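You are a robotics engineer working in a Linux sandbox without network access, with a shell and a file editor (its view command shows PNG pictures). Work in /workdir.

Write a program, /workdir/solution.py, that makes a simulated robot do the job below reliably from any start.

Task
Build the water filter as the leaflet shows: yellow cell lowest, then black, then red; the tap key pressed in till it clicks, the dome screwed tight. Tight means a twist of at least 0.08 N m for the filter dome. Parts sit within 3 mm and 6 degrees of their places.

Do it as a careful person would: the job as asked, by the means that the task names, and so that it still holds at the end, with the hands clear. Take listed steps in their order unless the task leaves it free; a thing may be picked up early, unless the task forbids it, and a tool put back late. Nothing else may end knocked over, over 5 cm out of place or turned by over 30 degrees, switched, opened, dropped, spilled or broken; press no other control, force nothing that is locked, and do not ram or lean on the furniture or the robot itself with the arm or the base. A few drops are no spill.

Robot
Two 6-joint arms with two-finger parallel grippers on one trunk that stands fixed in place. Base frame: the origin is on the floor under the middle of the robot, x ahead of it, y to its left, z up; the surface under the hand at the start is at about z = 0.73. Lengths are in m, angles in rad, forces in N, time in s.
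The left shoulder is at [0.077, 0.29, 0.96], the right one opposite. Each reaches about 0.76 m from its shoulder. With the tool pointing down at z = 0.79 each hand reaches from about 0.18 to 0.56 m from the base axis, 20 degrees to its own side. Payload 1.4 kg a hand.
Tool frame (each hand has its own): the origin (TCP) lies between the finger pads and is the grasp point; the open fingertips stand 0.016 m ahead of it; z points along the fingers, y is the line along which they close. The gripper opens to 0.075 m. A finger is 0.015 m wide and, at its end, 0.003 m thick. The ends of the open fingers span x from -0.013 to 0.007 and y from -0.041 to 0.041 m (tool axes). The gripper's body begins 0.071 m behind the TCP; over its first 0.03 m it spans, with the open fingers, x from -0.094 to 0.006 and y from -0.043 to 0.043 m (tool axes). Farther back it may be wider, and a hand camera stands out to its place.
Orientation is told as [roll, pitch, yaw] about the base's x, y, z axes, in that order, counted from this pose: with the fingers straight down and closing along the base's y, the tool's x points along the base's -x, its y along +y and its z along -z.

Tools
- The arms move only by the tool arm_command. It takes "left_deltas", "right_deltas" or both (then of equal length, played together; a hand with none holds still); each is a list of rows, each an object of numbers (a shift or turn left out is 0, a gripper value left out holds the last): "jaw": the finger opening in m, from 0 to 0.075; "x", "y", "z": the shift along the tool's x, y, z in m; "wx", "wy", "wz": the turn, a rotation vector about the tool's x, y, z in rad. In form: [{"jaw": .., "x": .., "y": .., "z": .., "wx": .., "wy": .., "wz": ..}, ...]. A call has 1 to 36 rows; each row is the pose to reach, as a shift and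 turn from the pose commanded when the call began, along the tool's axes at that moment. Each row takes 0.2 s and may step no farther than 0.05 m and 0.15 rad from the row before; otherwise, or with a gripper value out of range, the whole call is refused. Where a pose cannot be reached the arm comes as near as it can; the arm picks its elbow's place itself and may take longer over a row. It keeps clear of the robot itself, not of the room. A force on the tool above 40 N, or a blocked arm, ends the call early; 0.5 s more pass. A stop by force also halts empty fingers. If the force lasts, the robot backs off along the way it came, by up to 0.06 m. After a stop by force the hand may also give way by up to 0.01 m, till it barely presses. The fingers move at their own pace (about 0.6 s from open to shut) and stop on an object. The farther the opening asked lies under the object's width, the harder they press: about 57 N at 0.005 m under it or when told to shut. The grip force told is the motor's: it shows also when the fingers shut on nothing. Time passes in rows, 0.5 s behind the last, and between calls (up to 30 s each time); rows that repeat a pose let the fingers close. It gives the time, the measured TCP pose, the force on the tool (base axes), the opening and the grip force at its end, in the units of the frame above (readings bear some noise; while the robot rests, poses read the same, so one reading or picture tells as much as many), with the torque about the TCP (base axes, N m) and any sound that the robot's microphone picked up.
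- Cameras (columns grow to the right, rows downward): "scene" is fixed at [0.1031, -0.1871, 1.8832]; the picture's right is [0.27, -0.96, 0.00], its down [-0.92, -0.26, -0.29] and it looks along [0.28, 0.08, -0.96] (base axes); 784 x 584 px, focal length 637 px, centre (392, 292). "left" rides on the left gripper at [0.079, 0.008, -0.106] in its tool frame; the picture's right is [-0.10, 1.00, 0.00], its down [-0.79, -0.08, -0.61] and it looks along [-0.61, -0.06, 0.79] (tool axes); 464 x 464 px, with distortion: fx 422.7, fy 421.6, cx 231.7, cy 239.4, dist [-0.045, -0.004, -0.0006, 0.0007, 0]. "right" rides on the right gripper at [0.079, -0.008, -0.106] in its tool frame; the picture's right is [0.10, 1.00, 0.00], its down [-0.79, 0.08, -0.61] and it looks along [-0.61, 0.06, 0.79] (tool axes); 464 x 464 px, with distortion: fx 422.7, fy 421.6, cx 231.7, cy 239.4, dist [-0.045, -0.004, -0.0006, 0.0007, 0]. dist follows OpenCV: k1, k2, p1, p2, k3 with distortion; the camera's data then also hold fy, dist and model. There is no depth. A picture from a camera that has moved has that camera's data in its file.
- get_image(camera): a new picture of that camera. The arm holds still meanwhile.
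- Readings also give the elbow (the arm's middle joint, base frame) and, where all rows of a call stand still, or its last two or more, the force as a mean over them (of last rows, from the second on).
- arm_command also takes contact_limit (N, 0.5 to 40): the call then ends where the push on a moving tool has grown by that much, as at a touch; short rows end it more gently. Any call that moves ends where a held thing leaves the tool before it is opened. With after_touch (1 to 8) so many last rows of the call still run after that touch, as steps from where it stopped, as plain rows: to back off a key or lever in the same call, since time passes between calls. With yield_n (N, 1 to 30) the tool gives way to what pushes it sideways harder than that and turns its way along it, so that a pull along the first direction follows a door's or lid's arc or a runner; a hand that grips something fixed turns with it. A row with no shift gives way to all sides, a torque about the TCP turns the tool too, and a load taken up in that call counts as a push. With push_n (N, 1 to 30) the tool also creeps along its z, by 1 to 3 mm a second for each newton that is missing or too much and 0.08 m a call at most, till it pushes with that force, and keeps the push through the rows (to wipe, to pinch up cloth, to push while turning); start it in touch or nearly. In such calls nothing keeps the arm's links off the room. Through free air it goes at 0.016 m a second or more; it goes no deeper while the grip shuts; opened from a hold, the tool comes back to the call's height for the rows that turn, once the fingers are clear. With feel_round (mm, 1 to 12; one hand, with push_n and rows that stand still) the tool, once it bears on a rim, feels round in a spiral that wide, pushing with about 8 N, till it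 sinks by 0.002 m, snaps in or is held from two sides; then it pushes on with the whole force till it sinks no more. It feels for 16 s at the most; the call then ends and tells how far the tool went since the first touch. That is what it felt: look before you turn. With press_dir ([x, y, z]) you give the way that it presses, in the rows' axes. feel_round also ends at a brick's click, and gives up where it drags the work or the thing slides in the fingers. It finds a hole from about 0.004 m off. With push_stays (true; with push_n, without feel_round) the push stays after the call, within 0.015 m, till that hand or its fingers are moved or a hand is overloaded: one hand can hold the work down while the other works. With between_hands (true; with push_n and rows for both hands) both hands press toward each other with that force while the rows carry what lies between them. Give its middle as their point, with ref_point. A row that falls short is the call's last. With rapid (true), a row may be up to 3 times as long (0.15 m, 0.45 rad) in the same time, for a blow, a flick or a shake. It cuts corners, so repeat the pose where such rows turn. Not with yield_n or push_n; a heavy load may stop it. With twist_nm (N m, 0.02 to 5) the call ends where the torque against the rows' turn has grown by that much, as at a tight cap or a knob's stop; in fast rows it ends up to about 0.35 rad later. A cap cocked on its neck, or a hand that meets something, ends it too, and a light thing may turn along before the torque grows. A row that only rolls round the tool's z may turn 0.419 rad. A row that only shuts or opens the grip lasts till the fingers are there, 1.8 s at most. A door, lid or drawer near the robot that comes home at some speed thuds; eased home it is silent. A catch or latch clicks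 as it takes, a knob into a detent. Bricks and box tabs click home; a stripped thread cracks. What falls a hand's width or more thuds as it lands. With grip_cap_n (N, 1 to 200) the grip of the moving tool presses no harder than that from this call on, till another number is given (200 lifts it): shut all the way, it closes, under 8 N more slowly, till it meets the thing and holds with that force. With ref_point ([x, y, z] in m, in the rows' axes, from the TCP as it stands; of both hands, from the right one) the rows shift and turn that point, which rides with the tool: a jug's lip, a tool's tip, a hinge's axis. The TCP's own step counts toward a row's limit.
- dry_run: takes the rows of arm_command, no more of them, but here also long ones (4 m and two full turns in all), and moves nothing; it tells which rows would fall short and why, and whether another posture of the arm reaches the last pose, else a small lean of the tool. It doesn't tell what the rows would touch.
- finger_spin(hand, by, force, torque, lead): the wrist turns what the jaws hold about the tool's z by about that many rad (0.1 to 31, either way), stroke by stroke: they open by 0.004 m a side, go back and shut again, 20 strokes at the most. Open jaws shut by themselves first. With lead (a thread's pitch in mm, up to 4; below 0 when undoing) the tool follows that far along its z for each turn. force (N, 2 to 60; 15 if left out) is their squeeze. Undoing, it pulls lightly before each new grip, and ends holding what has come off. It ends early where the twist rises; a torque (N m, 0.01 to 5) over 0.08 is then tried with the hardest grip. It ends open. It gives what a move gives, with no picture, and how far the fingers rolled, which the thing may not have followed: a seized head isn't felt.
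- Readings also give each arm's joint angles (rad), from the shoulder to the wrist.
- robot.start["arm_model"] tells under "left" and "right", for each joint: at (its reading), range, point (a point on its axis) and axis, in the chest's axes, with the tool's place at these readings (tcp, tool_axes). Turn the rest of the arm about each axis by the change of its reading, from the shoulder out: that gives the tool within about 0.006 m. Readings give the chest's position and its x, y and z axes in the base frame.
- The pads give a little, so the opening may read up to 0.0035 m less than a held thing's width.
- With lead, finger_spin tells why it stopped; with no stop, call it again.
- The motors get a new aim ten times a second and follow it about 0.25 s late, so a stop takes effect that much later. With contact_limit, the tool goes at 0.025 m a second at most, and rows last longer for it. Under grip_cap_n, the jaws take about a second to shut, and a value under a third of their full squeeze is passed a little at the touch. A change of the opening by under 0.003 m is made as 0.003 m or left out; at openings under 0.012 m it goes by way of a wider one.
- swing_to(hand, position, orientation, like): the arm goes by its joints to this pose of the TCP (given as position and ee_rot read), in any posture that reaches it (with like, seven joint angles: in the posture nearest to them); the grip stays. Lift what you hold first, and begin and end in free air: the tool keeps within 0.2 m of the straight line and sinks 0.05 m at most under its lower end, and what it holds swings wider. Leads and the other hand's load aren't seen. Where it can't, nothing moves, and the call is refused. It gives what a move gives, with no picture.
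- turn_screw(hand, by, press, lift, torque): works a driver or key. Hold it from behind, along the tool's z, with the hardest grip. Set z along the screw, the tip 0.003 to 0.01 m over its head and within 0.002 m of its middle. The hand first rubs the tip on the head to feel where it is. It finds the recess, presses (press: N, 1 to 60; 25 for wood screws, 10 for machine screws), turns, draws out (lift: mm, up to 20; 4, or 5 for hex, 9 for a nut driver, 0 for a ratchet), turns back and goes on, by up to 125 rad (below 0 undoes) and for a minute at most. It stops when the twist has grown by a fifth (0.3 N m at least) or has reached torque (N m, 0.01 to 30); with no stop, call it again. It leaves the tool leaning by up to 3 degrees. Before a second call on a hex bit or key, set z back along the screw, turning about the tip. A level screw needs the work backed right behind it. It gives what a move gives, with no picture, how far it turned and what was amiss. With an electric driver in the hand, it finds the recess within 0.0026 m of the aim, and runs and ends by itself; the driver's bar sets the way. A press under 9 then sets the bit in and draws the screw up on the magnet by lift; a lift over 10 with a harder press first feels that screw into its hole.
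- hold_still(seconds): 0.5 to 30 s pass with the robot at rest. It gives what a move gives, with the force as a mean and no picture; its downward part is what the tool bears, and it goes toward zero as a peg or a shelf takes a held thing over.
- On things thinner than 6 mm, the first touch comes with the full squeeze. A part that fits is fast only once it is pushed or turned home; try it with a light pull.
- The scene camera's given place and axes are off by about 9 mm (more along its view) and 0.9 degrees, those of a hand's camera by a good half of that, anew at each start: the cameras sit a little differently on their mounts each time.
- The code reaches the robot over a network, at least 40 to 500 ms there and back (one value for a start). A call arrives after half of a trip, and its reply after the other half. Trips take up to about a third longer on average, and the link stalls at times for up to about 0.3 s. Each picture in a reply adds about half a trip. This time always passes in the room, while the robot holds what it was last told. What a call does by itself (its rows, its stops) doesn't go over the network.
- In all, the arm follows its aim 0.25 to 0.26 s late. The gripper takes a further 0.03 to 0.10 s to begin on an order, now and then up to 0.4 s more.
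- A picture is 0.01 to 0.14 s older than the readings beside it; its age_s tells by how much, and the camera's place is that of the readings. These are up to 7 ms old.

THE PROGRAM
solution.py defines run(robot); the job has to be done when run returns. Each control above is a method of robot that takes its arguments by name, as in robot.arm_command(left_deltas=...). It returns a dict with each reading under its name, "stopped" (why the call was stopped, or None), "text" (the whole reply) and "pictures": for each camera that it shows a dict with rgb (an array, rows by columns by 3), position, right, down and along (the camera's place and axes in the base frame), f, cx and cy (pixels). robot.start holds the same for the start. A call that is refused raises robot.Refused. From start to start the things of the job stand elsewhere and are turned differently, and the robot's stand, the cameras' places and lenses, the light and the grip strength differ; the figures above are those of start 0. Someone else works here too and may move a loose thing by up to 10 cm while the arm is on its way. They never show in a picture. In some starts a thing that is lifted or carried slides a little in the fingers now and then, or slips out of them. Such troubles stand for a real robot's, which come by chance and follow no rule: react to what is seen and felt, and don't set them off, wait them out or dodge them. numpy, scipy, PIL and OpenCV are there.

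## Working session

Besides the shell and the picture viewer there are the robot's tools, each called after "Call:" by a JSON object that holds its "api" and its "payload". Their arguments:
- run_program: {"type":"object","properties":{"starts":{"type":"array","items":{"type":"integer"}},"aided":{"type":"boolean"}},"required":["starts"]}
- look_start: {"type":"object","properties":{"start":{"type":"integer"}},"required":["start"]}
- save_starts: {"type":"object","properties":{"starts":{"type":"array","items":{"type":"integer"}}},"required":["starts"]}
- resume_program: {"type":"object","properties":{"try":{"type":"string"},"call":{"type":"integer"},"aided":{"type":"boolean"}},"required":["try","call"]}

Start 0 reads:
t: 0.0
left_position: [0.3065, 0.1271, 0.9811]
left_ee_rot: [0.004, 0.007, -0.005]
left_wrist_force: [0.0, 0.3, -0.4]
left_ft_torque: [-0.01, 0.02, 0.0]
left_grip_width: 0.0749
left_grasp_force: 0.0
left_joint angles: [0.538, 0.26, 0.0, 1.527, 1.361, 1.571, 0.532]
left_elbow: [0.136, 0.2552, 1.215]
right_position: [0.2687, -0.4553, 0.9794]
right_ee_rot: [-0.002, 0.0, -0.002]
right_wrist_force: [-0.4, 0.6, -0.5]
right_ft_torque: [0.02, 0.02, 0.0]
right_grip_width: 0.0749
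right_grasp_force: 0.0
right_joint angles: [-0.55, 0.093, 0.0, 1.731, 1.318, 1.573, -0.548]
right_elbow: [0.0979, -0.3231, 1.223]
chest position: [0.0001, 0.0001, 0.9599]
chest axes: [[1.0, -0.0002, 0.0], [0.0002, 1.0, 0.0], [0.0, 0.0, 1.0]]
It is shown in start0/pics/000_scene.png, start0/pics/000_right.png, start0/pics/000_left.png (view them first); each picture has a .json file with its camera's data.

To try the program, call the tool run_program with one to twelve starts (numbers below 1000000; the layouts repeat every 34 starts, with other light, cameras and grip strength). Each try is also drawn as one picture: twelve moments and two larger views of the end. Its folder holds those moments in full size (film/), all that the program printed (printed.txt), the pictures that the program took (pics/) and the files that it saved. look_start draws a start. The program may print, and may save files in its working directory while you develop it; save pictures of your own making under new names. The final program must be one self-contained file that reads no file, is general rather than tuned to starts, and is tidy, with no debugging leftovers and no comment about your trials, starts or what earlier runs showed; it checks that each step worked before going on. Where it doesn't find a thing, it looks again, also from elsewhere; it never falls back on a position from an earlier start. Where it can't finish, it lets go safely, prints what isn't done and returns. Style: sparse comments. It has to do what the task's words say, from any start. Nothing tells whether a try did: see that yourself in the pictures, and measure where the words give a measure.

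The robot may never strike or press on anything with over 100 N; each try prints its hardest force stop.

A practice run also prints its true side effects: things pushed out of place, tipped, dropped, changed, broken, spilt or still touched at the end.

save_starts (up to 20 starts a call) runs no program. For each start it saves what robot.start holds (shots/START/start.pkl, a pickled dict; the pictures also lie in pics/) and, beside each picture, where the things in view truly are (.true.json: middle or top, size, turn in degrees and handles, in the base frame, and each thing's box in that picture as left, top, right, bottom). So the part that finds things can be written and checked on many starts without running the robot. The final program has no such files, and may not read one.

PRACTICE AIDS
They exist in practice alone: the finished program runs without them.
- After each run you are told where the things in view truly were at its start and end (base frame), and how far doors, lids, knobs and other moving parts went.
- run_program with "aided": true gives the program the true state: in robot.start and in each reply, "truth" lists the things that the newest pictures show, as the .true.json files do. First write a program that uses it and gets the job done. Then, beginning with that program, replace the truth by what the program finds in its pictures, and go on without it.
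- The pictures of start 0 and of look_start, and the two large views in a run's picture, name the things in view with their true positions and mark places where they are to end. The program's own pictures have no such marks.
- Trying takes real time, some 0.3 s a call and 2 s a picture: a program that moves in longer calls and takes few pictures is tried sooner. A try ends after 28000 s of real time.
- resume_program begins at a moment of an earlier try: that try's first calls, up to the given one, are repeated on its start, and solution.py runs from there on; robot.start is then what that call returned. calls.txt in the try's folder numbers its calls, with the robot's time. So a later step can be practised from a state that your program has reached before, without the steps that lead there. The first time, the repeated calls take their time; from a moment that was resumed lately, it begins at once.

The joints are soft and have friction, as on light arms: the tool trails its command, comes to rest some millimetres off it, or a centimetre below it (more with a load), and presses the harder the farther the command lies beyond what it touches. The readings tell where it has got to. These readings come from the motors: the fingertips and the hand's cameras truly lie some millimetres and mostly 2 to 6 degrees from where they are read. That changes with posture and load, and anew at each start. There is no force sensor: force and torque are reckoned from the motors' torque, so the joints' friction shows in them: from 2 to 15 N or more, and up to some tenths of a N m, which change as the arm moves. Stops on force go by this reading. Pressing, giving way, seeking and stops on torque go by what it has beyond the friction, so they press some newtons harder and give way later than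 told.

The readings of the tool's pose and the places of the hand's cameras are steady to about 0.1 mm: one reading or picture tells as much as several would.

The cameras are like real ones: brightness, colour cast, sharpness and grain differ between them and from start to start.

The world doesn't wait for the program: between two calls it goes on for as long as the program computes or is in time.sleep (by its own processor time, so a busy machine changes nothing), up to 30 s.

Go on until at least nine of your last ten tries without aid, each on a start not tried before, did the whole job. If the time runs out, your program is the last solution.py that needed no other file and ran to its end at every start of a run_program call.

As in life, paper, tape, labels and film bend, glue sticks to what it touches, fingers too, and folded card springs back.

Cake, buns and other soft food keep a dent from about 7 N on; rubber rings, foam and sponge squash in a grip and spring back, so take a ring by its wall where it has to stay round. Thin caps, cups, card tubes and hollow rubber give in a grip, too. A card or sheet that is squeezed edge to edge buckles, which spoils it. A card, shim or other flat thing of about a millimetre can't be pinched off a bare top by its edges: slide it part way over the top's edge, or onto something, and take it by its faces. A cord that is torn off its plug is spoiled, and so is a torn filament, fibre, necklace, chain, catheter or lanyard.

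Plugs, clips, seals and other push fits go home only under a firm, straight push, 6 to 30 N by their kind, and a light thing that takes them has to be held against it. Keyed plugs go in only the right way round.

```bash
cd /workdir; ls -laR . | head -50; cat start0/pics/*.json; nproc; free -g; python3 -c "import cv2, scipy, numpy; print(cv2.__version__, scipy.__version__, numpy.__version__)"; pip list 2>/dev/null
```

```text
.:
total 16
drwxr-xr-x  4 agent agent 4096 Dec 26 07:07 .
drwxr-xr-x 22 root  root  4096 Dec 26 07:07 ..
drwxr-xr-x  2 agent agent 4096 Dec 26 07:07 pics
drwxr-xr-x  3 agent agent 4096 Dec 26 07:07 start0

./pics:
total 8
drwxr-xr-x 2 agent agent 4096 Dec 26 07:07 .
drwxr-xr-x 4 agent agent 4096 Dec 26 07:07 ..

./start0:
total 12
drwxr-xr-x 3 agent agent 4096 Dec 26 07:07 .
drwxr-xr-x 4 agent agent 4096 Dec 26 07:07 ..
drwxr-xr-x 2 agent agent 4096 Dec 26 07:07 pics

./start0/pics:
total 1128
drwxr-xr-x 2 agent agent   4096 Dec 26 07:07 .
drwxr-xr-x 3 agent agent   4096 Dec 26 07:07 ..
-rw-r--r-- 1 agent agent    275 Jan  1  1970 000_left.json
-rw-r--r-- 1 agent agent 259505 Jan  1  1970 000_left.png
-rw-r--r-- 1 agent agent    277 Jan  1  1970 000_right.json
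-rw-r--r-- 1 agent agent 257501 Jan  1  1970 000_right.png
-rw-r--r-- 1 agent agent    198 Jan  1  1970 000_scene.json
-rw-r--r-- 1 agent agent 613547 Jan  1  1970 000_scene.png
{"position": [0.227, 0.1358, 1.089], "right": [0.1026, 0.9947, 0.0027], "down": [0.7905, -0.0833, 0.6068], "along": [0.6039, -0.0601, -0.7948], "f": 422.7, "cx": 231.7, "cy": 239.4, "fy": 421.6, "dist": [-0.045, -0.004, -0.0006, 0.0007, 0], "model": "radial", "age_s": 0.029}{"position": [0.1898, -0.4623, 1.0866], "right": [-0.0957, 0.9954, -0.002], "down": [0.7865, 0.0769, 0.6127], "along": [0.6101, 0.0572, -0.7903], "f": 422.7, "cx": 231.7, "cy": 239.4, "fy": 421.6, "dist": [-0.045, -0.004, -0.0006, 0.0007, 0], "model": "radial", "age_s": 0.048}{"position": [0.1031, -0.1871, 1.8832], "right": [0.2739, -0.9618, 0.0], "down": [-0.919, -0.2617, -0.2949], "along": [0.2836, 0.0808, -0.9555], "f": 637.0, "cx": 392.0, "cy": 292.0, "age_s": 0.076}2
               total        used        free      shared  buff/cache   available
Mem:               3           0           3           0           0           3
Swap:              0           0           0
4.12.0 1.16.1 2.3.5
```

View /workdir/start0/pics/000_scene.png

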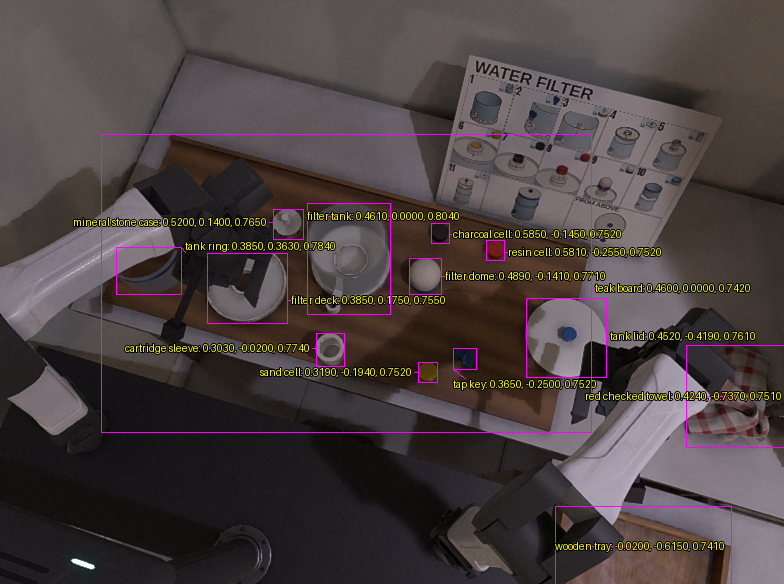

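View /workdir/start0/pics/000_right.png

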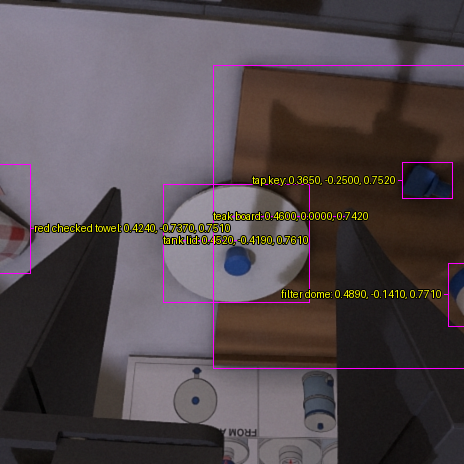

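View /workdir/start0/pics/000_left.png

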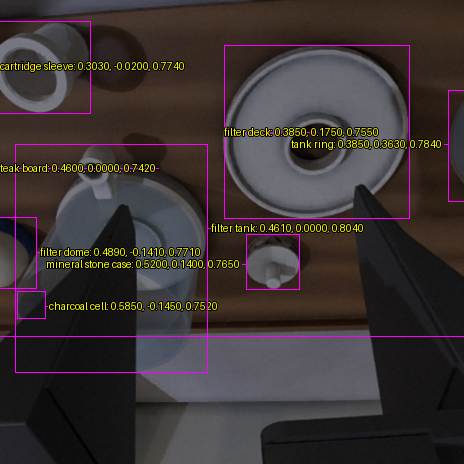

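Call:
{"api": "save_starts", "payload": {"starts": [0,1,2,3,4,5,6,7,8,9,10,11,12,13,14,15,16,17,18,19]}}

```text
shots/0: start.pkl, pics/000_scene.true.json, pics/000_right.true.json, pics/000_left.true.json
shots/1: start.pkl, pics/000_scene.true.json, pics/000_right.true.json, pics/000_left.true.json
shots/2: start.pkl, pics/000_scene.true.json, pics/000_right.true.json, pics/000_left.true.json
shots/3: start.pkl, pics/000_scene.true.json, pics/000_right.true.json, pics/000_left.true.json
shots/4: start.pkl, pics/000_scene.true.json, pics/000_right.true.json, pics/000_left.true.json
shots/5: start.pkl, pics/000_scene.true.json, pics/000_right.true.json, pics/000_left.true.json
shots/6: start.pkl, pics/000_scene.true.json, pics/000_right.true.json, pics/000_left.true.json
shots/7: start.pkl, pics/000_scene.true.json, pics/000_right.true.json, pics/000_left.true.json
shots/8: start.pkl, pics/000_scene.true.json, pics/000_right.true.json, pics/000_left.true.json
shots/9: start.pkl, pics/000_scene.true.json, pics/000_right.true.json, pics/000_left.true.json
shots/10: start.pkl, pics/000_scene.true.json, pics/000_right.true.json, pics/000_left.true.json
shots/11: start.pkl, pics/000_scene.true.json, pics/000_right.true.json, pics/000_left.true.json
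shots/12: start.pkl, pics/000_scene.true.json, pics/000_right.true.json, pics/000_left.true.json
shots/13: start.pkl, pics/000_scene.true.json, pics/000_right.true.json, pics/000_left.true.json
shots/14: start.pkl, pics/000_scene.true.json, pics/000_right.true.json, pics/000_left.true.json
shots/15: start.pkl, pics/000_scene.true.json, pics/000_right.true.json, pics/000_left.true.json
shots/16: start.pkl, pics/000_scene.true.json, pics/000_right.true.json, pics/000_left.true.json
shots/17: start.pkl, pics/000_scene.true.json, pics/000_right.true.json, pics/000_left.true.json
shots/18: start.pkl, pics/000_scene.true.json, pics/000_right.true.json, pics/000_left.true.json
shots/19: start.pkl, pics/000_scene.true.json, pics/000_right.true.json, pics/000_left.true.json
```

Call:
{"api": "save_starts", "payload": {"starts": [20,21,22,23,24,25,26,27,28,29,30,31,32,33]}}

```text
shots/20: start.pkl, pics/000_scene.true.json, pics/000_right.true.json, pics/000_left.true.json
shots/21: start.pkl, pics/000_scene.true.json, pics/000_right.true.json, pics/000_left.true.json
shots/22: start.pkl, pics/000_scene.true.json, pics/000_right.true.json, pics/000_left.true.json
shots/23: start.pkl, pics/000_scene.true.json, pics/000_right.true.json, pics/000_left.true.json
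shots/24: start.pkl, pics/000_scene.true.json, pics/000_right.true.json, pics/000_left.true.json
shots/25: start.pkl, pics/000_scene.true.json, pics/000_right.true.json, pics/000_left.true.json
shots/26: start.pkl, pics/000_scene.true.json, pics/000_right.true.json, pics/000_left.true.json
shots/27: start.pkl, pics/000_scene.true.json, pics/000_right.true.json, pics/000_left.true.json
shots/28: start.pkl, pics/000_scene.true.json, pics/000_right.true.json, pics/000_left.true.json
shots/29: start.pkl, pics/000_scene.true.json, pics/000_right.true.json, pics/000_left.true.json
shots/30: start.pkl, pics/000_scene.true.json, pics/000_right.true.json, pics/000_left.true.json
shots/31: start.pkl, pics/000_scene.true.json, pics/000_right.true.json, pics/000_left.true.json
shots/32: start.pkl, pics/000_scene.true.json, pics/000_right.true.json, pics/000_left.true.json
shots/33: start.pkl, pics/000_scene.true.json, pics/000_right.true.json, pics/000_left.true.json
```

```bash
cd /workdir; cat shots/0/pics/000_scene.true.json; echo; python3 -c "
import pickle
s=pickle.load(open('shots/0/start.pkl','rb'))
for k,v in s.items():
    if k=='pictures':
        for c,p in v.items(): print(c,{a:(b if a!='rgb' else b.shape) for a,b in p.items()})
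    else: print(k,repr(v))
"
```

```text
{"time_s": 0.0, "things": [{"name": "mineral stone case", "centre": [0.52, 0.14, 0.765], "size": [0.054, 0.054, 0.047], "yaw": -90.0, "tilt": 0, "foot_top_z": [0.742, 0.789], "box": [273, 209, 303, 239]}, {"name": "filter deck", "centre": [0.385, 0.175, 0.755], "size": [0.15, 0.15, 0.027], "yaw": -90.0, "tilt": 0, "foot_top_z": [0.742, 0.769], "box": [207, 253, 287, 323]}, {"name": "cartridge sleeve", "centre": [0.303, -0.02, 0.774], "size": [0.049, 0.049, 0.065], "yaw": 49.0, "tilt": 0, "foot_top_z": [0.742, 0.807], "box": [316, 333, 344, 366]}, {"name": "sand cell", "centre": [0.319, -0.194, 0.752], "size": [0.033, 0.033, 0.02], "yaw": -147.0, "tilt": 0, "foot_top_z": [0.742, 0.762], "box": [418, 362, 437, 382]}, {"name": "charcoal cell", "centre": [0.585, -0.145, 0.752], "size": [0.033, 0.033, 0.02], "yaw": 146.0, "tilt": 0, "foot_top_z": [0.742, 0.762], "box": [431, 223, 449, 243]}, {"name": "resin cell", "centre": [0.581, -0.255, 0.752], "size": [0.033, 0.033, 0.02], "yaw": -18.0, "tilt": 0, "foot_top_z": [0.742, 0.762], "box": [486, 240, 504, 260]}, {"name": "tank ring", "centre": [0.385, 0.363, 0.784], "size": [0.14, 0.14, 0.085], "yaw": -84.0, "tilt": 0, "foot_top_z": [0.742, 0.827], "box": [116, 247, 181, 294]}, {"name": "tank lid", "centre": [0.452, -0.419, 0.761], "size": [0.146, 0.146, 0.039], "yaw": -134.0, "tilt": 0, "foot_top_z": [0.742, 0.781], "box": [526, 298, 606, 377]}, {"name": "tap key", "centre": [0.365, -0.25, 0.752], "size": [0.03, 0.021, 0.04], "yaw": -9.0, "tilt": 108, "foot_top_z": [0.736, 0.768], "box": [453, 348, 476, 369]}, {"name": "filter dome", "centre": [0.489, -0.141, 0.771], "size": [0.058, 0.058, 0.059], "yaw": 179.0, "tilt": 0, "foot_top_z": [0.742, 0.801], "box": [409, 258, 441, 294]}, {"name":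 "filter tank", "centre": [0.461, 0.0, 0.804], "size": [0.148, 0.186, 0.125], "yaw": -90.0, "tilt": 0, "foot_top_z": [0.742, 0.867], "box": [307, 203, 390, 314]}, {"name": "teak board", "centre": [0.46, 0.0, 0.742], "size": [0.86, 0.36, 0.024], "yaw": -90.0, "tilt": 0, "foot_top_z": [0.73, 0.754], "box": [101, 134, 591, 432]}, {"name": "red checked towel", "centre": [0.424, -0.737, 0.751], "corners": [[0.518, -0.779, 0.738], [0.467, -0.63, 0.741], [0.346, -0.67, 0.74], [0.41, -0.83, 0.746]], "top_z": 0.807, "own_corners": [[0.417, -0.645, 0.731], [0.355, -0.778, 0.731], [0.43, -0.826, 0.741], [0.454, -0.665, 0.731]], "lies_open": 0.25, "box": [686, 345, 784, 447]}, {"name": "wooden tray", "centre": [-0.02, -0.615, 0.741], "size": [0.4, 0.28, 0.062], "yaw": 0.0, "tilt": 0, "foot_top_z": [0.71, 0.772], "handles": [[-0.215, -0.615, 0.766], [0.174, -0.615, 0.766]], "box": [555, 506, 731, 584]}]}
stopped None
text 't: 0.0\nleft_position: [0.3065, 0.1271, 0.9811]\nleft_ee_rot: [0.004, 0.007, -0.005]\nleft_wrist_force: [0.0, 0.3, -0.4]\nleft_ft_torque: [-0.01, 0.02, 0.0]\nleft_grip_width: 0.0749\nleft_grasp_force: 0.0\nleft_joint angles: [0.538, 0.26, 0.0, 1.527, 1.361, 1.571, 0.532]\nleft_elbow: [0.136, 0.2552, 1.215]\nright_position: [0.2687, -0.4553, 0.9794]\nright_ee_rot: [-0.002, 0.0, -0.002]\nright_wrist_force: [-0.4, 0.6, -0.5]\nright_ft_torque: [0.02, 0.02, 0.0]\nright_grip_width: 0.0749\nright_grasp_force: 0.0\nright_joint angles: [-0.55, 0.093, 0.0, 1.731, 1.318, 1.573, -0.548]\nright_elbow: [0.0979, -0.3231, 1.223]\nchest position: [0.0001, 0.0001, 0.9599]\nchest axes: [[1.0, -0.0002, 0.0], [0.0002, 1.0, 0.0], [0.0, 0.0, 1.0]]'
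t 0.0
left_position [0.3065, 0.1271, 0.9811]
left_ee_rot [0.004, 0.007, -0.005]
left_wrist_force [0.0, 0.3, -0.4]
left_ft_torque [-0.01, 0.02, 0.0]
left_grip_width 0.0749
left_grasp_force 0.0
left_joint angles [0.538, 0.26, 0.0, 1.527, 1.361, 1.571, 0.532]
left_elbow [0.136, 0.2552, 1.215]
right_position [0.2687, -0.4553, 0.9794]
right_ee_rot [-0.002, 0.0, -0.002]
right_wrist_force [-0.4, 0.6, -0.5]
right_ft_torque [0.02, 0.02, 0.0]
right_grip_width 0.0749
right_grasp_force 0.0
right_joint angles [-0.55, 0.093, 0.0, 1.731, 1.318, 1.573, -0.548]
right_elbow [0.0979, -0.3231, 1.223]
chest position [0.0001, 0.0001, 0.9599]
chest axes [[1.0, -0.0002, 0.0], [0.0002, 1.0, 0.0], [0.0, 0.0, 1.0]]
scene {'position': array([ 0.1031, -0.1871,  1.8832]), 'right': array([ 0.2739, -0.9618,  0.    ]), 'down': array([-0.919 , -0.2617, -0.2949]), 'along': array([ 0.2836,  0.0808, -0.9555]), 'f': 637.0, 'cx': 392.0, 'cy': 292.0, 'age_s': 0.076, 'rgb': (584, 784, 3)}
right {'position': array([ 0.1898, -0.4623,  1.0866]), 'right': array([-0.0957,  0.9954, -0.002 ]), 'down': array([0.7865, 0.0769, 0.6127]), 'along': array([ 0.6101,  0.0572, -0.7903]), 'f': 422.7, 'cx': 231.7, 'cy': 239.4, 'fy': 421.6, 'dist': array([-0.045 , -0.004 , -0.0006,  0.0007,  0.    ]), 'model': 'radial', 'age_s': 0.048, 'rgb': (464, 464, 3)}
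left {'position': array([0.227 , 0.1358, 1.089 ]), 'right': array([0.1026, 0.9947, 0.0027]), 'down': array([ 0.7905, -0.0833,  0.6068]), 'along': array([ 0.6039, -0.0601, -0.7948]), 'f': 422.7, 'cx': 231.7, 'cy': 239.4, 'fy': 421.6, 'dist': array([-0.045 , -0.004 , -0.0006,  0.0007,  0.    ]), 'model': 'radial', 'age_s': 0.029, 'rgb': (464, 464, 3)}
arm_model {'left': {'at': [0.53669, 0.26075, 0.0, 1.52751, 1.36188, 1.57027, 0.5318], 'range': [[-2.58309, 3.01942], [-1.53589, 2.05949], [0.0, 0.0], [0.03491, 3.05433], [-1.53589, 1.53589], [0.03491, 3.10669], [-2.05949, 2.05949]], 'point': [[0.06, 0.3, -0.0409], [0.0772, 0.2898, 0.0], [0.0772, 0.2898, 0.0], [0.1357, 0.255, 0.2551], [0.3524, 0.126, 0.2608], [0.3858, 0.1062, 0.1865], [0.3516, 0.1265, 0.1515]], 'axis': [[0.0, 0.0, -1.0], [0.5113, 0.8594, 0.0], [0.0, 0.0, 0.0], [0.5113, 0.8594, 0.0], [0.5113, 0.8594, 0.0], [0.8594, -0.5113, -0.0085], [0.0076, -0.004, 1.0]], 'slides': [False, False, False, False, False, False, False], 'tcp': [0.3066, 0.1272, 0.0209], 'tool_axes': [[-1.0, 0.0048, 0.0076], [0.0049, 1.0, 0.0039], [-0.0076, 0.004, -1.0]]}, 'right': {'at': [-0.55013, 0.09303, 0.0, 1.73049, 1.31807, 1.57184, -0.54821], 'range': [[-2.58309, 3.01942], [-1.53589, 2.05949], [0.0, 0.0], [0.03491, 3.05433], [-1.53589, 1.53589], [0.03491, 3.10669], [-2.05949, 2.05949]], 'point': [[0.06, -0.3, -0.0409], [0.0771, -0.3104, 0.0], [0.0771, -0.3104, 0.0], [0.098, -0.3233, 0.2629], [0.313, -0.4551, 0.2597], [0.3466, -0.4758, 0.1857], [0.3129, -0.4552, 0.1504]], 'axis': [[0.0, 0.0, 1.0], [0.5228, 0.8525, 0.0], [0.0, 0.0, 0.0], [0.5228, 0.8525, 0.0], [0.5228, 0.8525, 0.0], [-0.8525, 0.5228, 0.0], [-0.0006, -0.0009, -1.0]], 'slides': [False, False, False, False, False, False, False], 'tcp': [0.2689, -0.4552, 0.0194], 'tool_axes': [[-1.0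, 0.0018, 0.0006], [0.0018, 1.0, -0.0009], [-0.0006, -0.0009, -1.0]]}}
```

```bash
cd /workdir; mkdir -p tmp; ls shots/0/pics; python3 -c "
import pickle,cv2,numpy as np
s=pickle.load(open('shots/0/start.pkl','rb'))
im=s['pictures']['scene']['rgb'][:,:,::-1]
c=im[40:270,430:730]
cv2.imwrite('tmp/leaf0.png',cv2.resize(c,None,fx=4.5,fy=4.5,interpolation=cv2.INTER_CUBIC))
c=im[130:440,100:620]
cv2.imwrite('tmp/board0.png',cv2.resize(c,None,fx=3,fy=3,interpolation=cv2.INTER_CUBIC))
ims=[]
for i in range(34):
    s=pickle.load(open(f'shots/{i}/start.pkl','rb'))
    im=s['pictures']['scene']['rgb'][:,:,::-1].copy()
    cv2.putText(im,str(i),(10,40),0,1.2,(0,255,255),2)
    ims.append(im)
while len(ims)%6: ims.append(ims[0]*0)
for k in range(6):
    g=ims[k*6:k*6+6]
    cv2.imwrite(f'tmp/sheet{k}.png',np.vstack([np.hstack(g[:2]),np.hstack(g[2:4]),np.hstack(g[4:])]))
"
```

```text
000_left.json
000_left.png
000_left.true.json
000_right.json
000_right.png
000_right.true.json
000_scene.json
000_scene.png
000_scene.true.json
```

View /workdir/tmp/leaf0.png

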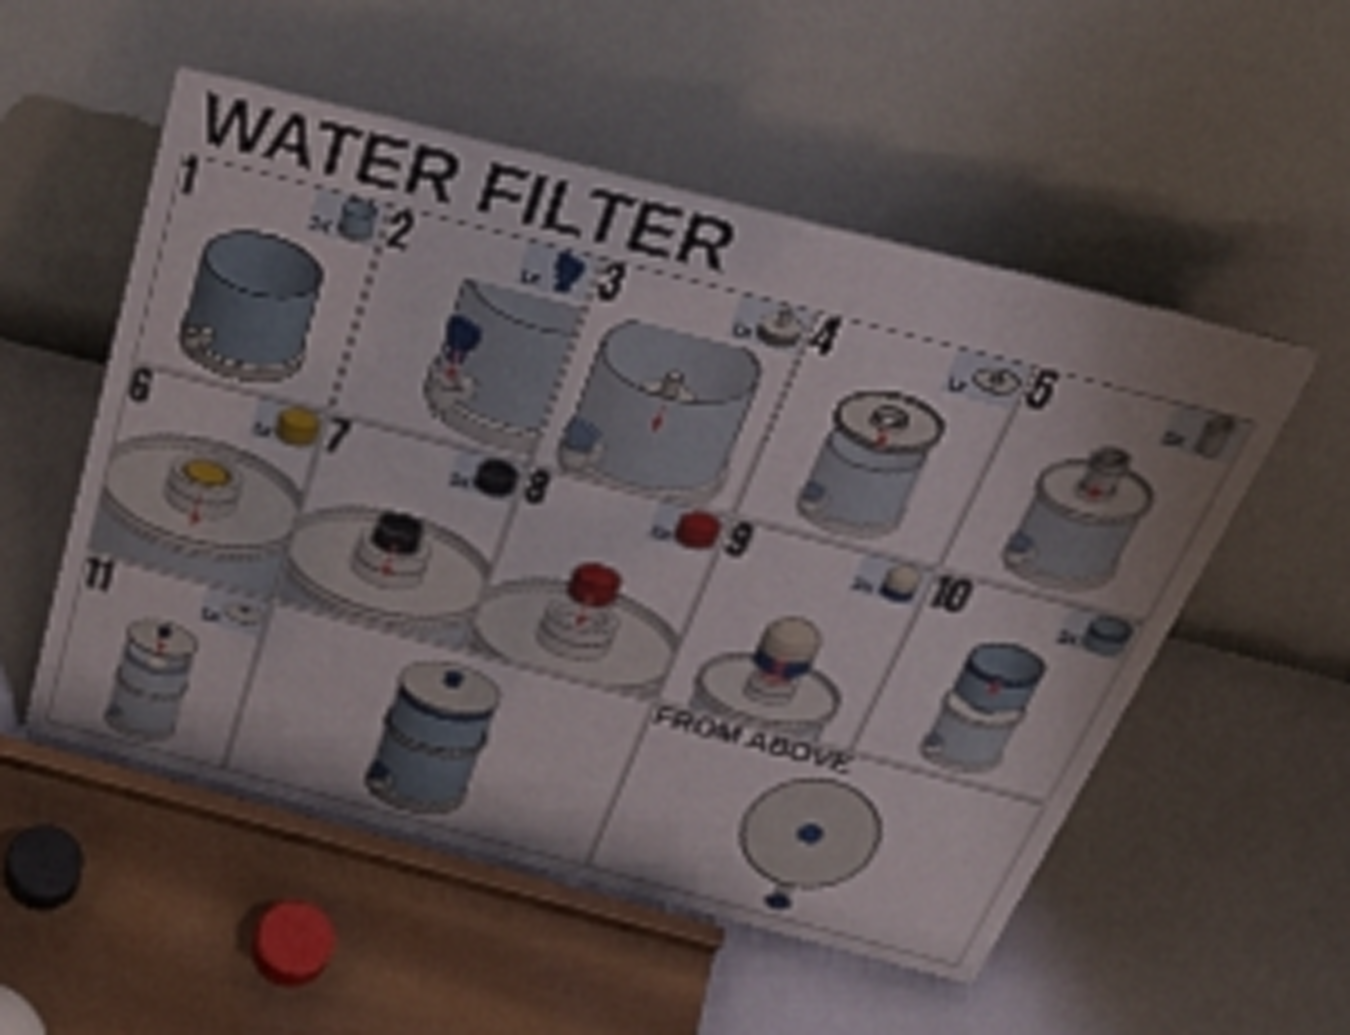

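View /workdir/tmp/board0.png

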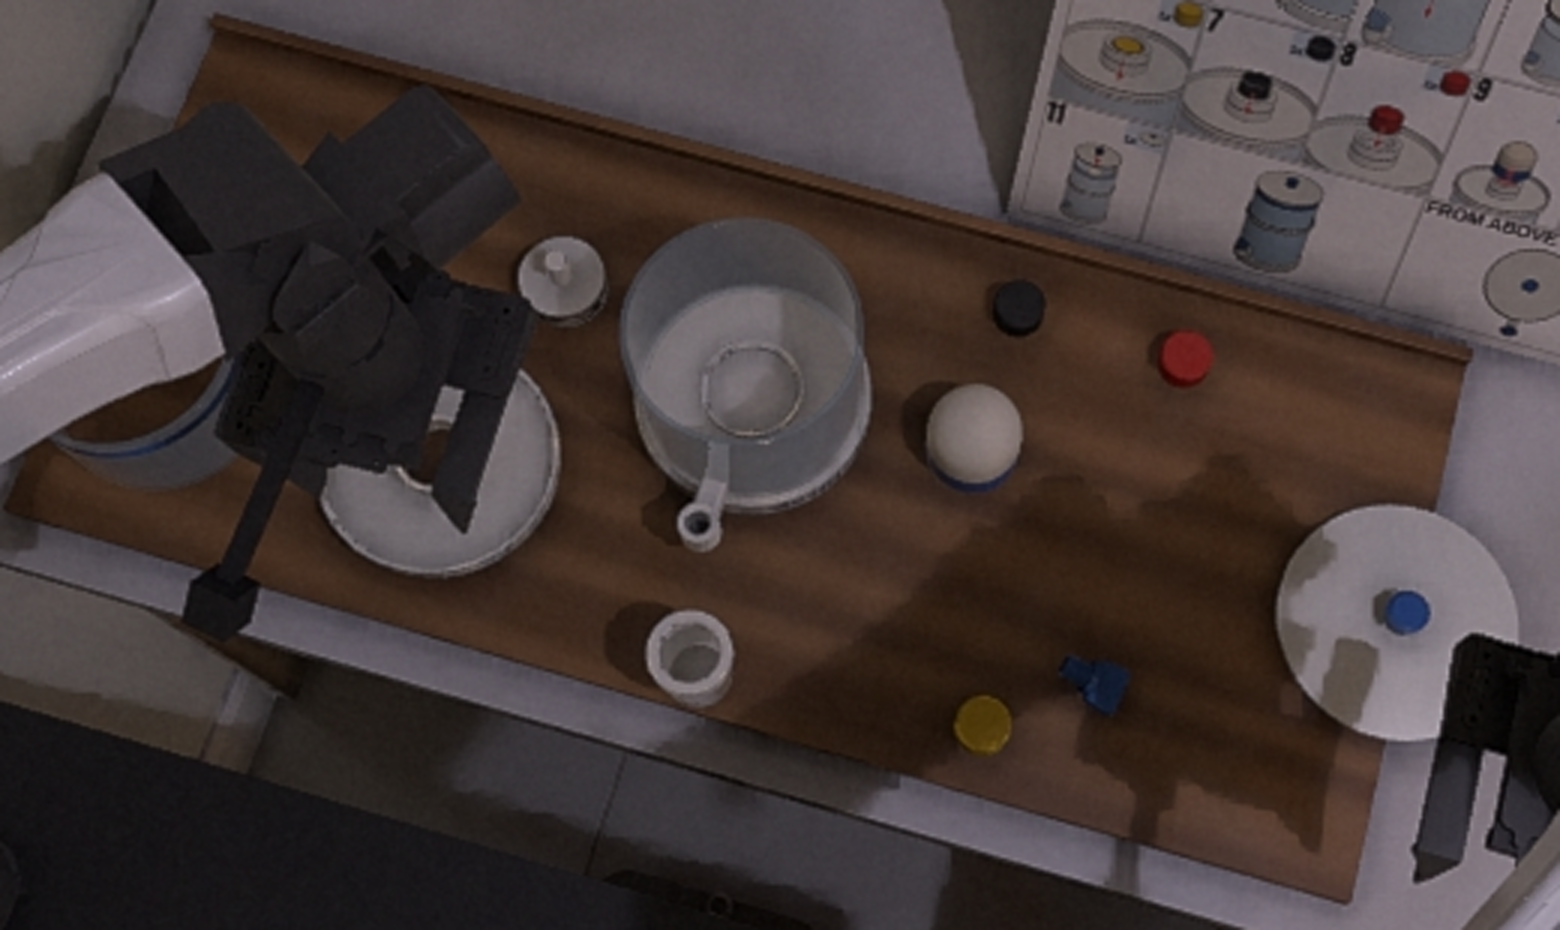

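View /workdir/tmp/sheet0.png

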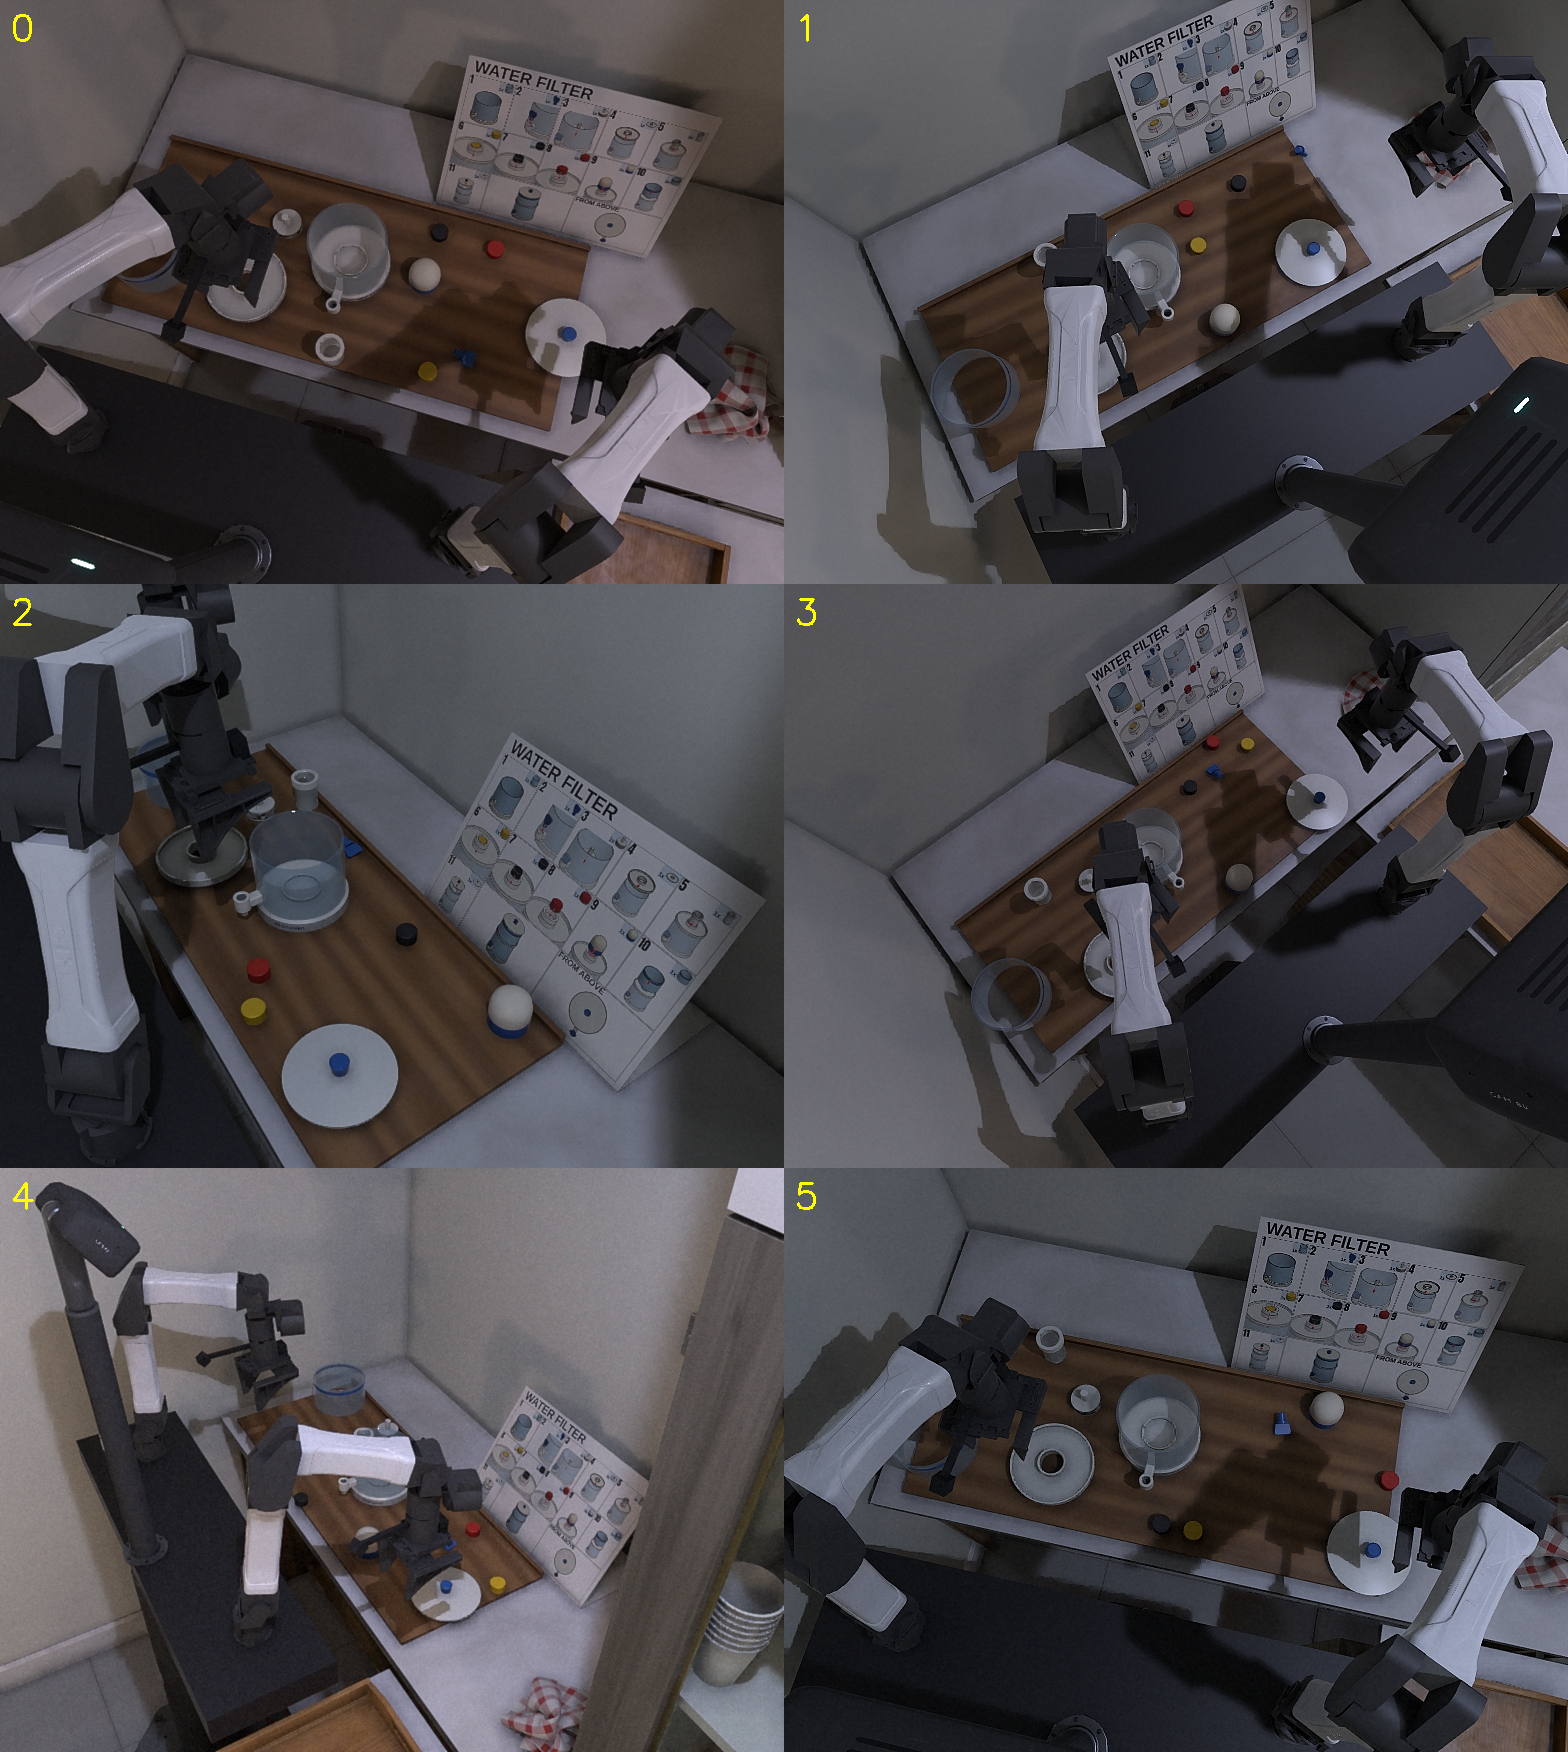

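```bash
cd /workdir; cat > tmp/tab.py <<'E'
import json,pickle,numpy as np
names=['filter tank','teak board','tap key','mineral stone case','filter deck','cartridge sleeve','sand cell','charcoal cell','resin cell','filter dome','tank ring','tank lid']
T={}
for i in range(34):
    d={}
    for c in ['scene','left','right']:
        for t in json.load(open(f'shots/{i}/pics/000_{c}.true.json'))['things']:
            d[t['name']]=t
    T[i]=d
pickle.dump(T,open('tmp/truth.pkl','wb'))
print(set(n for d in T.values() for n in d))
for n in names:
    P=np.array([d[n]['centre'] for d in T.values() if n in d])
    print(n,len(P),P.min(0),P.max(0), set(tuple(d[n]['size']) for d in T.values() if n in d))
for i,d in T.items():
    s=pickle.load(open(f'shots/{i}/start.pkl','rb'))
    k=d.get('tap key',{}); t=d['filter tank']
    print(i,'tank',t['centre'],t['yaw'],'board',d['teak board']['centre'],d['teak board']['yaw'],'key',k.get('centre'),k.get('yaw'),k.get('tilt'),'cam',np.round(s['pictures']['scene']['position'],2),s['pictures']['scene']['f'])
E
python3 tmp/tab.py
```

```text
{'tank ring', 'charcoal cell', 'filter leaflet', 'tap key', 'sand cell', 'wooden tray', 'filter deck', 'resin cell', 'tank lid', 'teak board', 'mineral stone case', 'red checked towel', 'filter dome', 'filter tank', 'cartridge sleeve'}
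filter tank 34 [0.411 0.    0.804] [0.511 0.1   0.804] {(0.148, 0.186, 0.125)}
teak board 34 [0.41  0.    0.742] [0.51  0.1   0.742] {(0.86, 0.36, 0.024)}
tap key 34 [ 0.251 -0.417  0.748] [0.612 0.208 0.752] {(0.03, 0.021, 0.04)}
mineral stone case 34 [ 0.287 -0.153  0.765] [0.647 0.428 0.765] {(0.054, 0.054, 0.047)}
filter deck 34 [0.332 0.175 0.755] [0.439 0.285 0.755] {(0.15, 0.15, 0.027)}
cartridge sleeve 34 [ 0.241 -0.02   0.774] [0.654 0.375 0.774] {(0.049, 0.049, 0.065)}
sand cell 34 [ 0.264 -0.454  0.746] [ 0.615 -0.046  0.752] {(0.033, 0.033, 0.02)}
charcoal cell 34 [ 0.263 -0.372  0.752] [0.604 0.09  0.752] {(0.033, 0.033, 0.02)}
resin cell 34 [ 0.248 -0.443  0.746] [0.63  0.052 0.752] {(0.033, 0.033, 0.02)}
filter dome 34 [ 0.246 -0.415  0.768] [0.593 0.067 0.771] {(0.058, 0.058, 0.059)}
tank ring 34 [0.303 0.361 0.784] [0.608 0.498 0.784] {(0.14, 0.14, 0.085)}
tank lid 34 [ 0.287 -0.419  0.761] [ 0.51  -0.19   0.761] {(0.146, 0.146, 0.039)}
0 tank [0.461, 0.0, 0.804] -90.0 board [0.46, 0.0, 0.742] -90.0 key [0.365, -0.25, 0.752] -9.0 108 cam [ 0.1  -0.19  1.88] 637.0
1 tank [0.411, 0.05, 0.804] -90.0 board [0.41, 0.05, 0.742] -90.0 key [0.519, -0.382, 0.748] 7.0 143 cam [0.11 0.15 1.87] 567.0
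2 tank [0.411, 0.0, 0.804] -90.0 board [0.41, 0.0, 0.742] -90.0 key [0.554, 0.058, 0.752] 6.0 108 cam [ 0.09 -0.73  1.52] 693.4
3 tank [0.461, 0.0, 0.804] -90.0 board [0.46, 0.0, 0.742] -90.0 key [0.548, -0.259, 0.752] 86.0 108 cam [0.14 0.22 1.86] 512.8
4 tank [0.511, 0.05, 0.804] -90.0 board [0.51, 0.05, 0.742] -90.0 key [0.557, -0.198, 0.752] 14.0 108 cam [-0.2  -1.22  2.03] 802.3
5 tank [0.461, 0.0, 0.804] -90.0 board [0.46, 0.0, 0.742] -90.0 key [0.551, -0.214, 0.752] -74.0 108 cam [ 0.1  -0.11  1.89] 668.7
6 tank [0.411, 0.05, 0.804] -90.0 board [0.41, 0.05, 0.742] -90.0 key [0.506, -0.104, 0.752] -14.0 108 cam [ 0.08 -0.21  1.84] 729.5
7 tank [0.411, 0.05, 0.804] -90.0 board [0.41, 0.05, 0.742] -90.0 key [0.288, -0.074, 0.752] -114.0 108 cam [-0.03 -0.12  1.85] 766.6
8 tank [0.461, 0.0, 0.804] -90.0 board [0.46, 0.0, 0.742] -90.0 key [0.55, -0.319, 0.752] -97.0 108 cam [0.04 0.18 1.88] 640.0
9 tank [0.461, 0.0, 0.804] -90.0 board [0.46, 0.0, 0.742] -90.0 key [0.447, -0.146, 0.752] -35.0 108 cam [ 0.04 -0.2   1.88] 766.3
10 tank [0.461, 0.0, 0.804] -90.0 board [0.46, 0.0, 0.742] -90.0 key [0.564, -0.345, 0.752] -176.0 108 cam [ 0.09 -1.1   1.64] 802.3
11 tank [0.511, 0.05, 0.804] -90.0 board [0.51, 0.05, 0.742] -90.0 key [0.356, -0.101, 0.752] 117.0 108 cam [0.16 0.01 1.91] 683.5
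12 tank [0.461, 0.05, 0.804] -90.0 board [0.46, 0.05, 0.742] -90.0 key [0.348, -0.183, 0.752] 34.0 108 cam [0.17 0.06 1.88] 644.5
13 tank [0.461, 0.0, 0.804] -90.0 board [0.46, 0.0, 0.742] -90.0 key [0.604, -0.277, 0.752] -56.0 108 cam [-0.26 -1.39  1.76] 802.3
14 tank [0.411, 0.1, 0.804] -90.0 board [0.41, 0.1, 0.742] -90.0 key [0.511, -0.257, 0.752] 139.0 108 cam [ 0.13 -0.18  1.81] 718.3
15 tank [0.411, 0.05, 0.804] -90.0 board [0.41, 0.05, 0.742] -90.0 key [0.424, -0.11, 0.752] 50.0 108 cam [ 0.08 -0.03  1.9 ] 780.3
16 tank [0.461, 0.0, 0.804] -90.0 board [0.46, 0.0, 0.742] -90.0 key [0.505, -0.417, 0.752] 176.0 108 cam [ 0.15 -0.01  1.9 ] 720.1
17 tank [0.461, 0.1, 0.804] -90.0 board [0.46, 0.1, 0.742] -90.0 key [0.337, -0.074, 0.752] -43.0 108 cam [ 0.03 -0.    2.24] 802.3
18 tank [0.511, 0.0, 0.804] -90.0 board [0.51, 0.0, 0.742] -90.0 key [0.342, 0.067, 0.752] -26.0 108 cam [ 0.23 -0.19  1.91] 681.3
19 tank [0.511, 0.05, 0.804] -90.0 board [0.51, 0.05, 0.742] -90.0 key [0.35, 0.067, 0.752] 79.0 108 cam [0.01 0.1  2.22] 802.3
20 tank [0.461, 0.0, 0.804] -90.0 board [0.46, 0.0, 0.742] -90.0 key [0.528, -0.318, 0.752] 137.0 108 cam [-0.35 -1.09  2.11] 802.3
21 tank [0.461, 0.0, 0.804] -90.0 board [0.46, 0.0, 0.742] -90.0 key [0.398, -0.209, 0.752] 97.0 108 cam [ 0.18 -0.02  1.86] 690.2
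22 tank [0.461, 0.0, 0.804] -90.0 board [0.46, 0.0, 0.742] -90.0 key [0.601, 0.133, 0.752] 122.0 108 cam [0.11 0.09 1.91] 727.8
23 tank [0.461, 0.0, 0.804] -90.0 board [0.46, 0.0, 0.742] -90.0 key [0.57, -0.141, 0.752] -137.0 108 cam [-0.05 -0.2   2.21] 802.3
24 tank [0.461, 0.0, 0.804] -90.0 board [0.46, 0.0, 0.742] -90.0 key [0.443, -0.123, 0.752] 78.0 108 cam [-0.05  0.27  2.22] 802.3
25 tank [0.411, 0.0, 0.804] -90.0 board [0.41, 0.0, 0.742] -90.0 key [0.251, -0.041, 0.752] 3.0 108 cam [-0.06 -0.83  1.14] 707.5
26 tank [0.461, 0.05, 0.804] -90.0 board [0.46, 0.05, 0.742] -90.0 key [0.605, 0.208, 0.752] 159.0 108 cam [0.14 0.29 1.85] 516.5
27 tank [0.461, 0.0, 0.804] -90.0 board [0.46, 0.0, 0.742] -90.0 key [0.612, -0.302, 0.752] -34.0 108 cam [0.13 0.08 1.9 ] 694.3
28 tank [0.411, 0.1, 0.804] -90.0 board [0.41, 0.1, 0.742] -90.0 key [0.547, 0.134, 0.752] -83.0 108 cam [-0.1   0.13  2.18] 802.3
29 tank [0.411, 0.1, 0.804] -90.0 board [0.41, 0.1, 0.742] -90.0 key [0.56, -0.031, 0.752] 90.0 95 cam [-0.04 -0.2   2.19] 802.3
30 tank [0.411, 0.05, 0.804] -90.0 board [0.41, 0.05, 0.742] -90.0 key [0.454, -0.219, 0.752] -81.0 108 cam [-0.05 -0.06  2.24] 802.3
31 tank [0.461, 0.05, 0.804] -90.0 board [0.46, 0.05, 0.742] -90.0 key [0.587, -0.343, 0.752] -11.0 108 cam [ 0.16 -0.03  1.9 ] 625.6
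32 tank [0.411, 0.0, 0.804] -90.0 board [0.41, 0.0, 0.742] -90.0 key [0.464, 0.153, 0.752] 50.0 108 cam [ 0.12 -0.21  1.88] 655.1
33 tank [0.411, 0.0, 0.804] -90.0 board [0.41, 0.0, 0.742] -90.0 key [0.285, -0.083, 0.752] 8.0 108 cam [-0.18 -1.09  1.42] 802.3
```

```bash
cd /workdir; cat > tmp/lay.py <<'E'
import pickle,cv2,numpy as np
T=pickle.load(open('tmp/truth.pkl','rb'))
col={'filter tank':(255,200,150),'tap key':(255,80,0),'mineral stone case':(150,150,150),'filter deck':(255,255,255),'cartridge sleeve':(0,255,0),'sand cell':(0,255,255),'charcoal cell':(0,0,0),'resin cell':(0,0,255),'filter dome':(200,150,255),'tank ring':(255,255,0),'tank lid':(220,220,220)}
ims=[]
S=330
for i,d in T.items():
    im=np.full((200,400,3),90,np.uint8)
    def P(x,y): return (int(200-y*S),int(240-x*S))
    b=d['teak board']['centre']
    cv2.rectangle(im,P(b[0]+.18,b[1]+.43),P(b[0]-.18,b[1]-.43),(40,80,130),-1)
    for n,c in col.items():
        t=d[n]; r=t['size'][0]/2
        cv2.circle(im,P(*t['centre'][:2]),int(r*S),c,-1)
    if 'filter leaflet' in d: 
        cv2.circle(im,P(*d['filter leaflet']['centre'][:2]),3,(0,0,0),-1)
    cv2.putText(im,str(i),(3,195),0,.6,(0,255,255),1)
    ims.append(im)
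ims+= [ims[0]*0]*2
cv2.imwrite('tmp/lay.png',np.vstack([np.hstack(ims[k*4:k*4+4]) for k in range(9)]))
for i,d in T.items():
    if 'filter leaflet' in d: print(i,d['filter leaflet'])
    for n in col:
        if d[n]['tilt']>0 and n!='tap key' or d[n]['foot_top_z'][0]<.741 and n!='tap key': print(i,d[n])
print(T[1]['tap key'],T[29]['tap key'])
E
python3 tmp/lay.py
```

```text
6 {'name': 'filter leaflet', 'centre': [0.697, -0.287, 0.863], 'size': [0.42, 0.193, 0.265], 'yaw': -91.0, 'tilt': 0, 'foot_top_z': [0.73, 0.995], 'box': [120, 302, 477, 483]}
9 {'name': 'resin cell', 'centre': [0.514, -0.443, 0.746], 'size': [0.033, 0.033, 0.02], 'yaw': 22.0, 'tilt': 30, 'foot_top_z': [0.727, 0.766], 'box': [163, 259, 198, 294]}
11 {'name': 'resin cell', 'centre': [0.571, -0.391, 0.747], 'size': [0.033, 0.033, 0.02], 'yaw': -171.0, 'tilt': 36, 'foot_top_z': [0.727, 0.766], 'box': [208, 305, 239, 337]}
15 {'name': 'filter leaflet', 'centre': [0.691, -0.26, 0.863], 'size': [0.42, 0.193, 0.265], 'yaw': -90.0, 'tilt': 0, 'foot_top_z': [0.73, 0.995], 'box': [129, 325, 340, 481]}
17 {'name': 'filter dome', 'centre': [0.508, -0.345, 0.768], 'size': [0.058, 0.058, 0.059], 'yaw': 166.0, 'tilt': 21, 'foot_top_z': [0.728, 0.808], 'box': [231, 223, 296, 293]}
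25 {'name': 'filter leaflet', 'centre': [0.691, -0.31, 0.863], 'size': [0.42, 0.193, 0.265], 'yaw': -90.0, 'tilt': 0, 'foot_top_z': [0.73, 0.995], 'box': [95, 292, 345, 462]}
27 {'name': 'sand cell', 'centre': [0.513, -0.454, 0.746], 'size': [0.033, 0.033, 0.02], 'yaw': 177.0, 'tilt': 90, 'foot_top_z': [0.723, 0.769], 'box': [198, 263, 220, 295]}
29 {'name': 'filter leaflet', 'centre': [0.691, -0.21, 0.863], 'size': [0.42, 0.193, 0.265], 'yaw': -90.0, 'tilt': 0, 'foot_top_z': [0.73, 0.995], 'box': [170, 294, 477, 483]}
32 {'name': 'filter leaflet', 'centre': [0.691, -0.31, 0.863], 'size': [0.42, 0.193, 0.265], 'yaw': -90.0, 'tilt': 0, 'foot_top_z': [0.73, 0.995], 'box': [111, 301, 462, 482]}
{'name': 'tap key', 'centre': [0.519, -0.382, 0.748], 'size': [0.03, 0.021, 0.04], 'yaw': 7.0, 'tilt': 143, 'foot_top_z': [0.726, 0.771], 'box': [260, 254, 290, 289]} {'name': 'tap key', 'centre': [0.56, -0.031, 0.752], 'size': [0.03, 0.021, 0.04], 'yaw': 90.0, 'tilt': 95, 'foot_top_z': [0.74, 0.765]}
```

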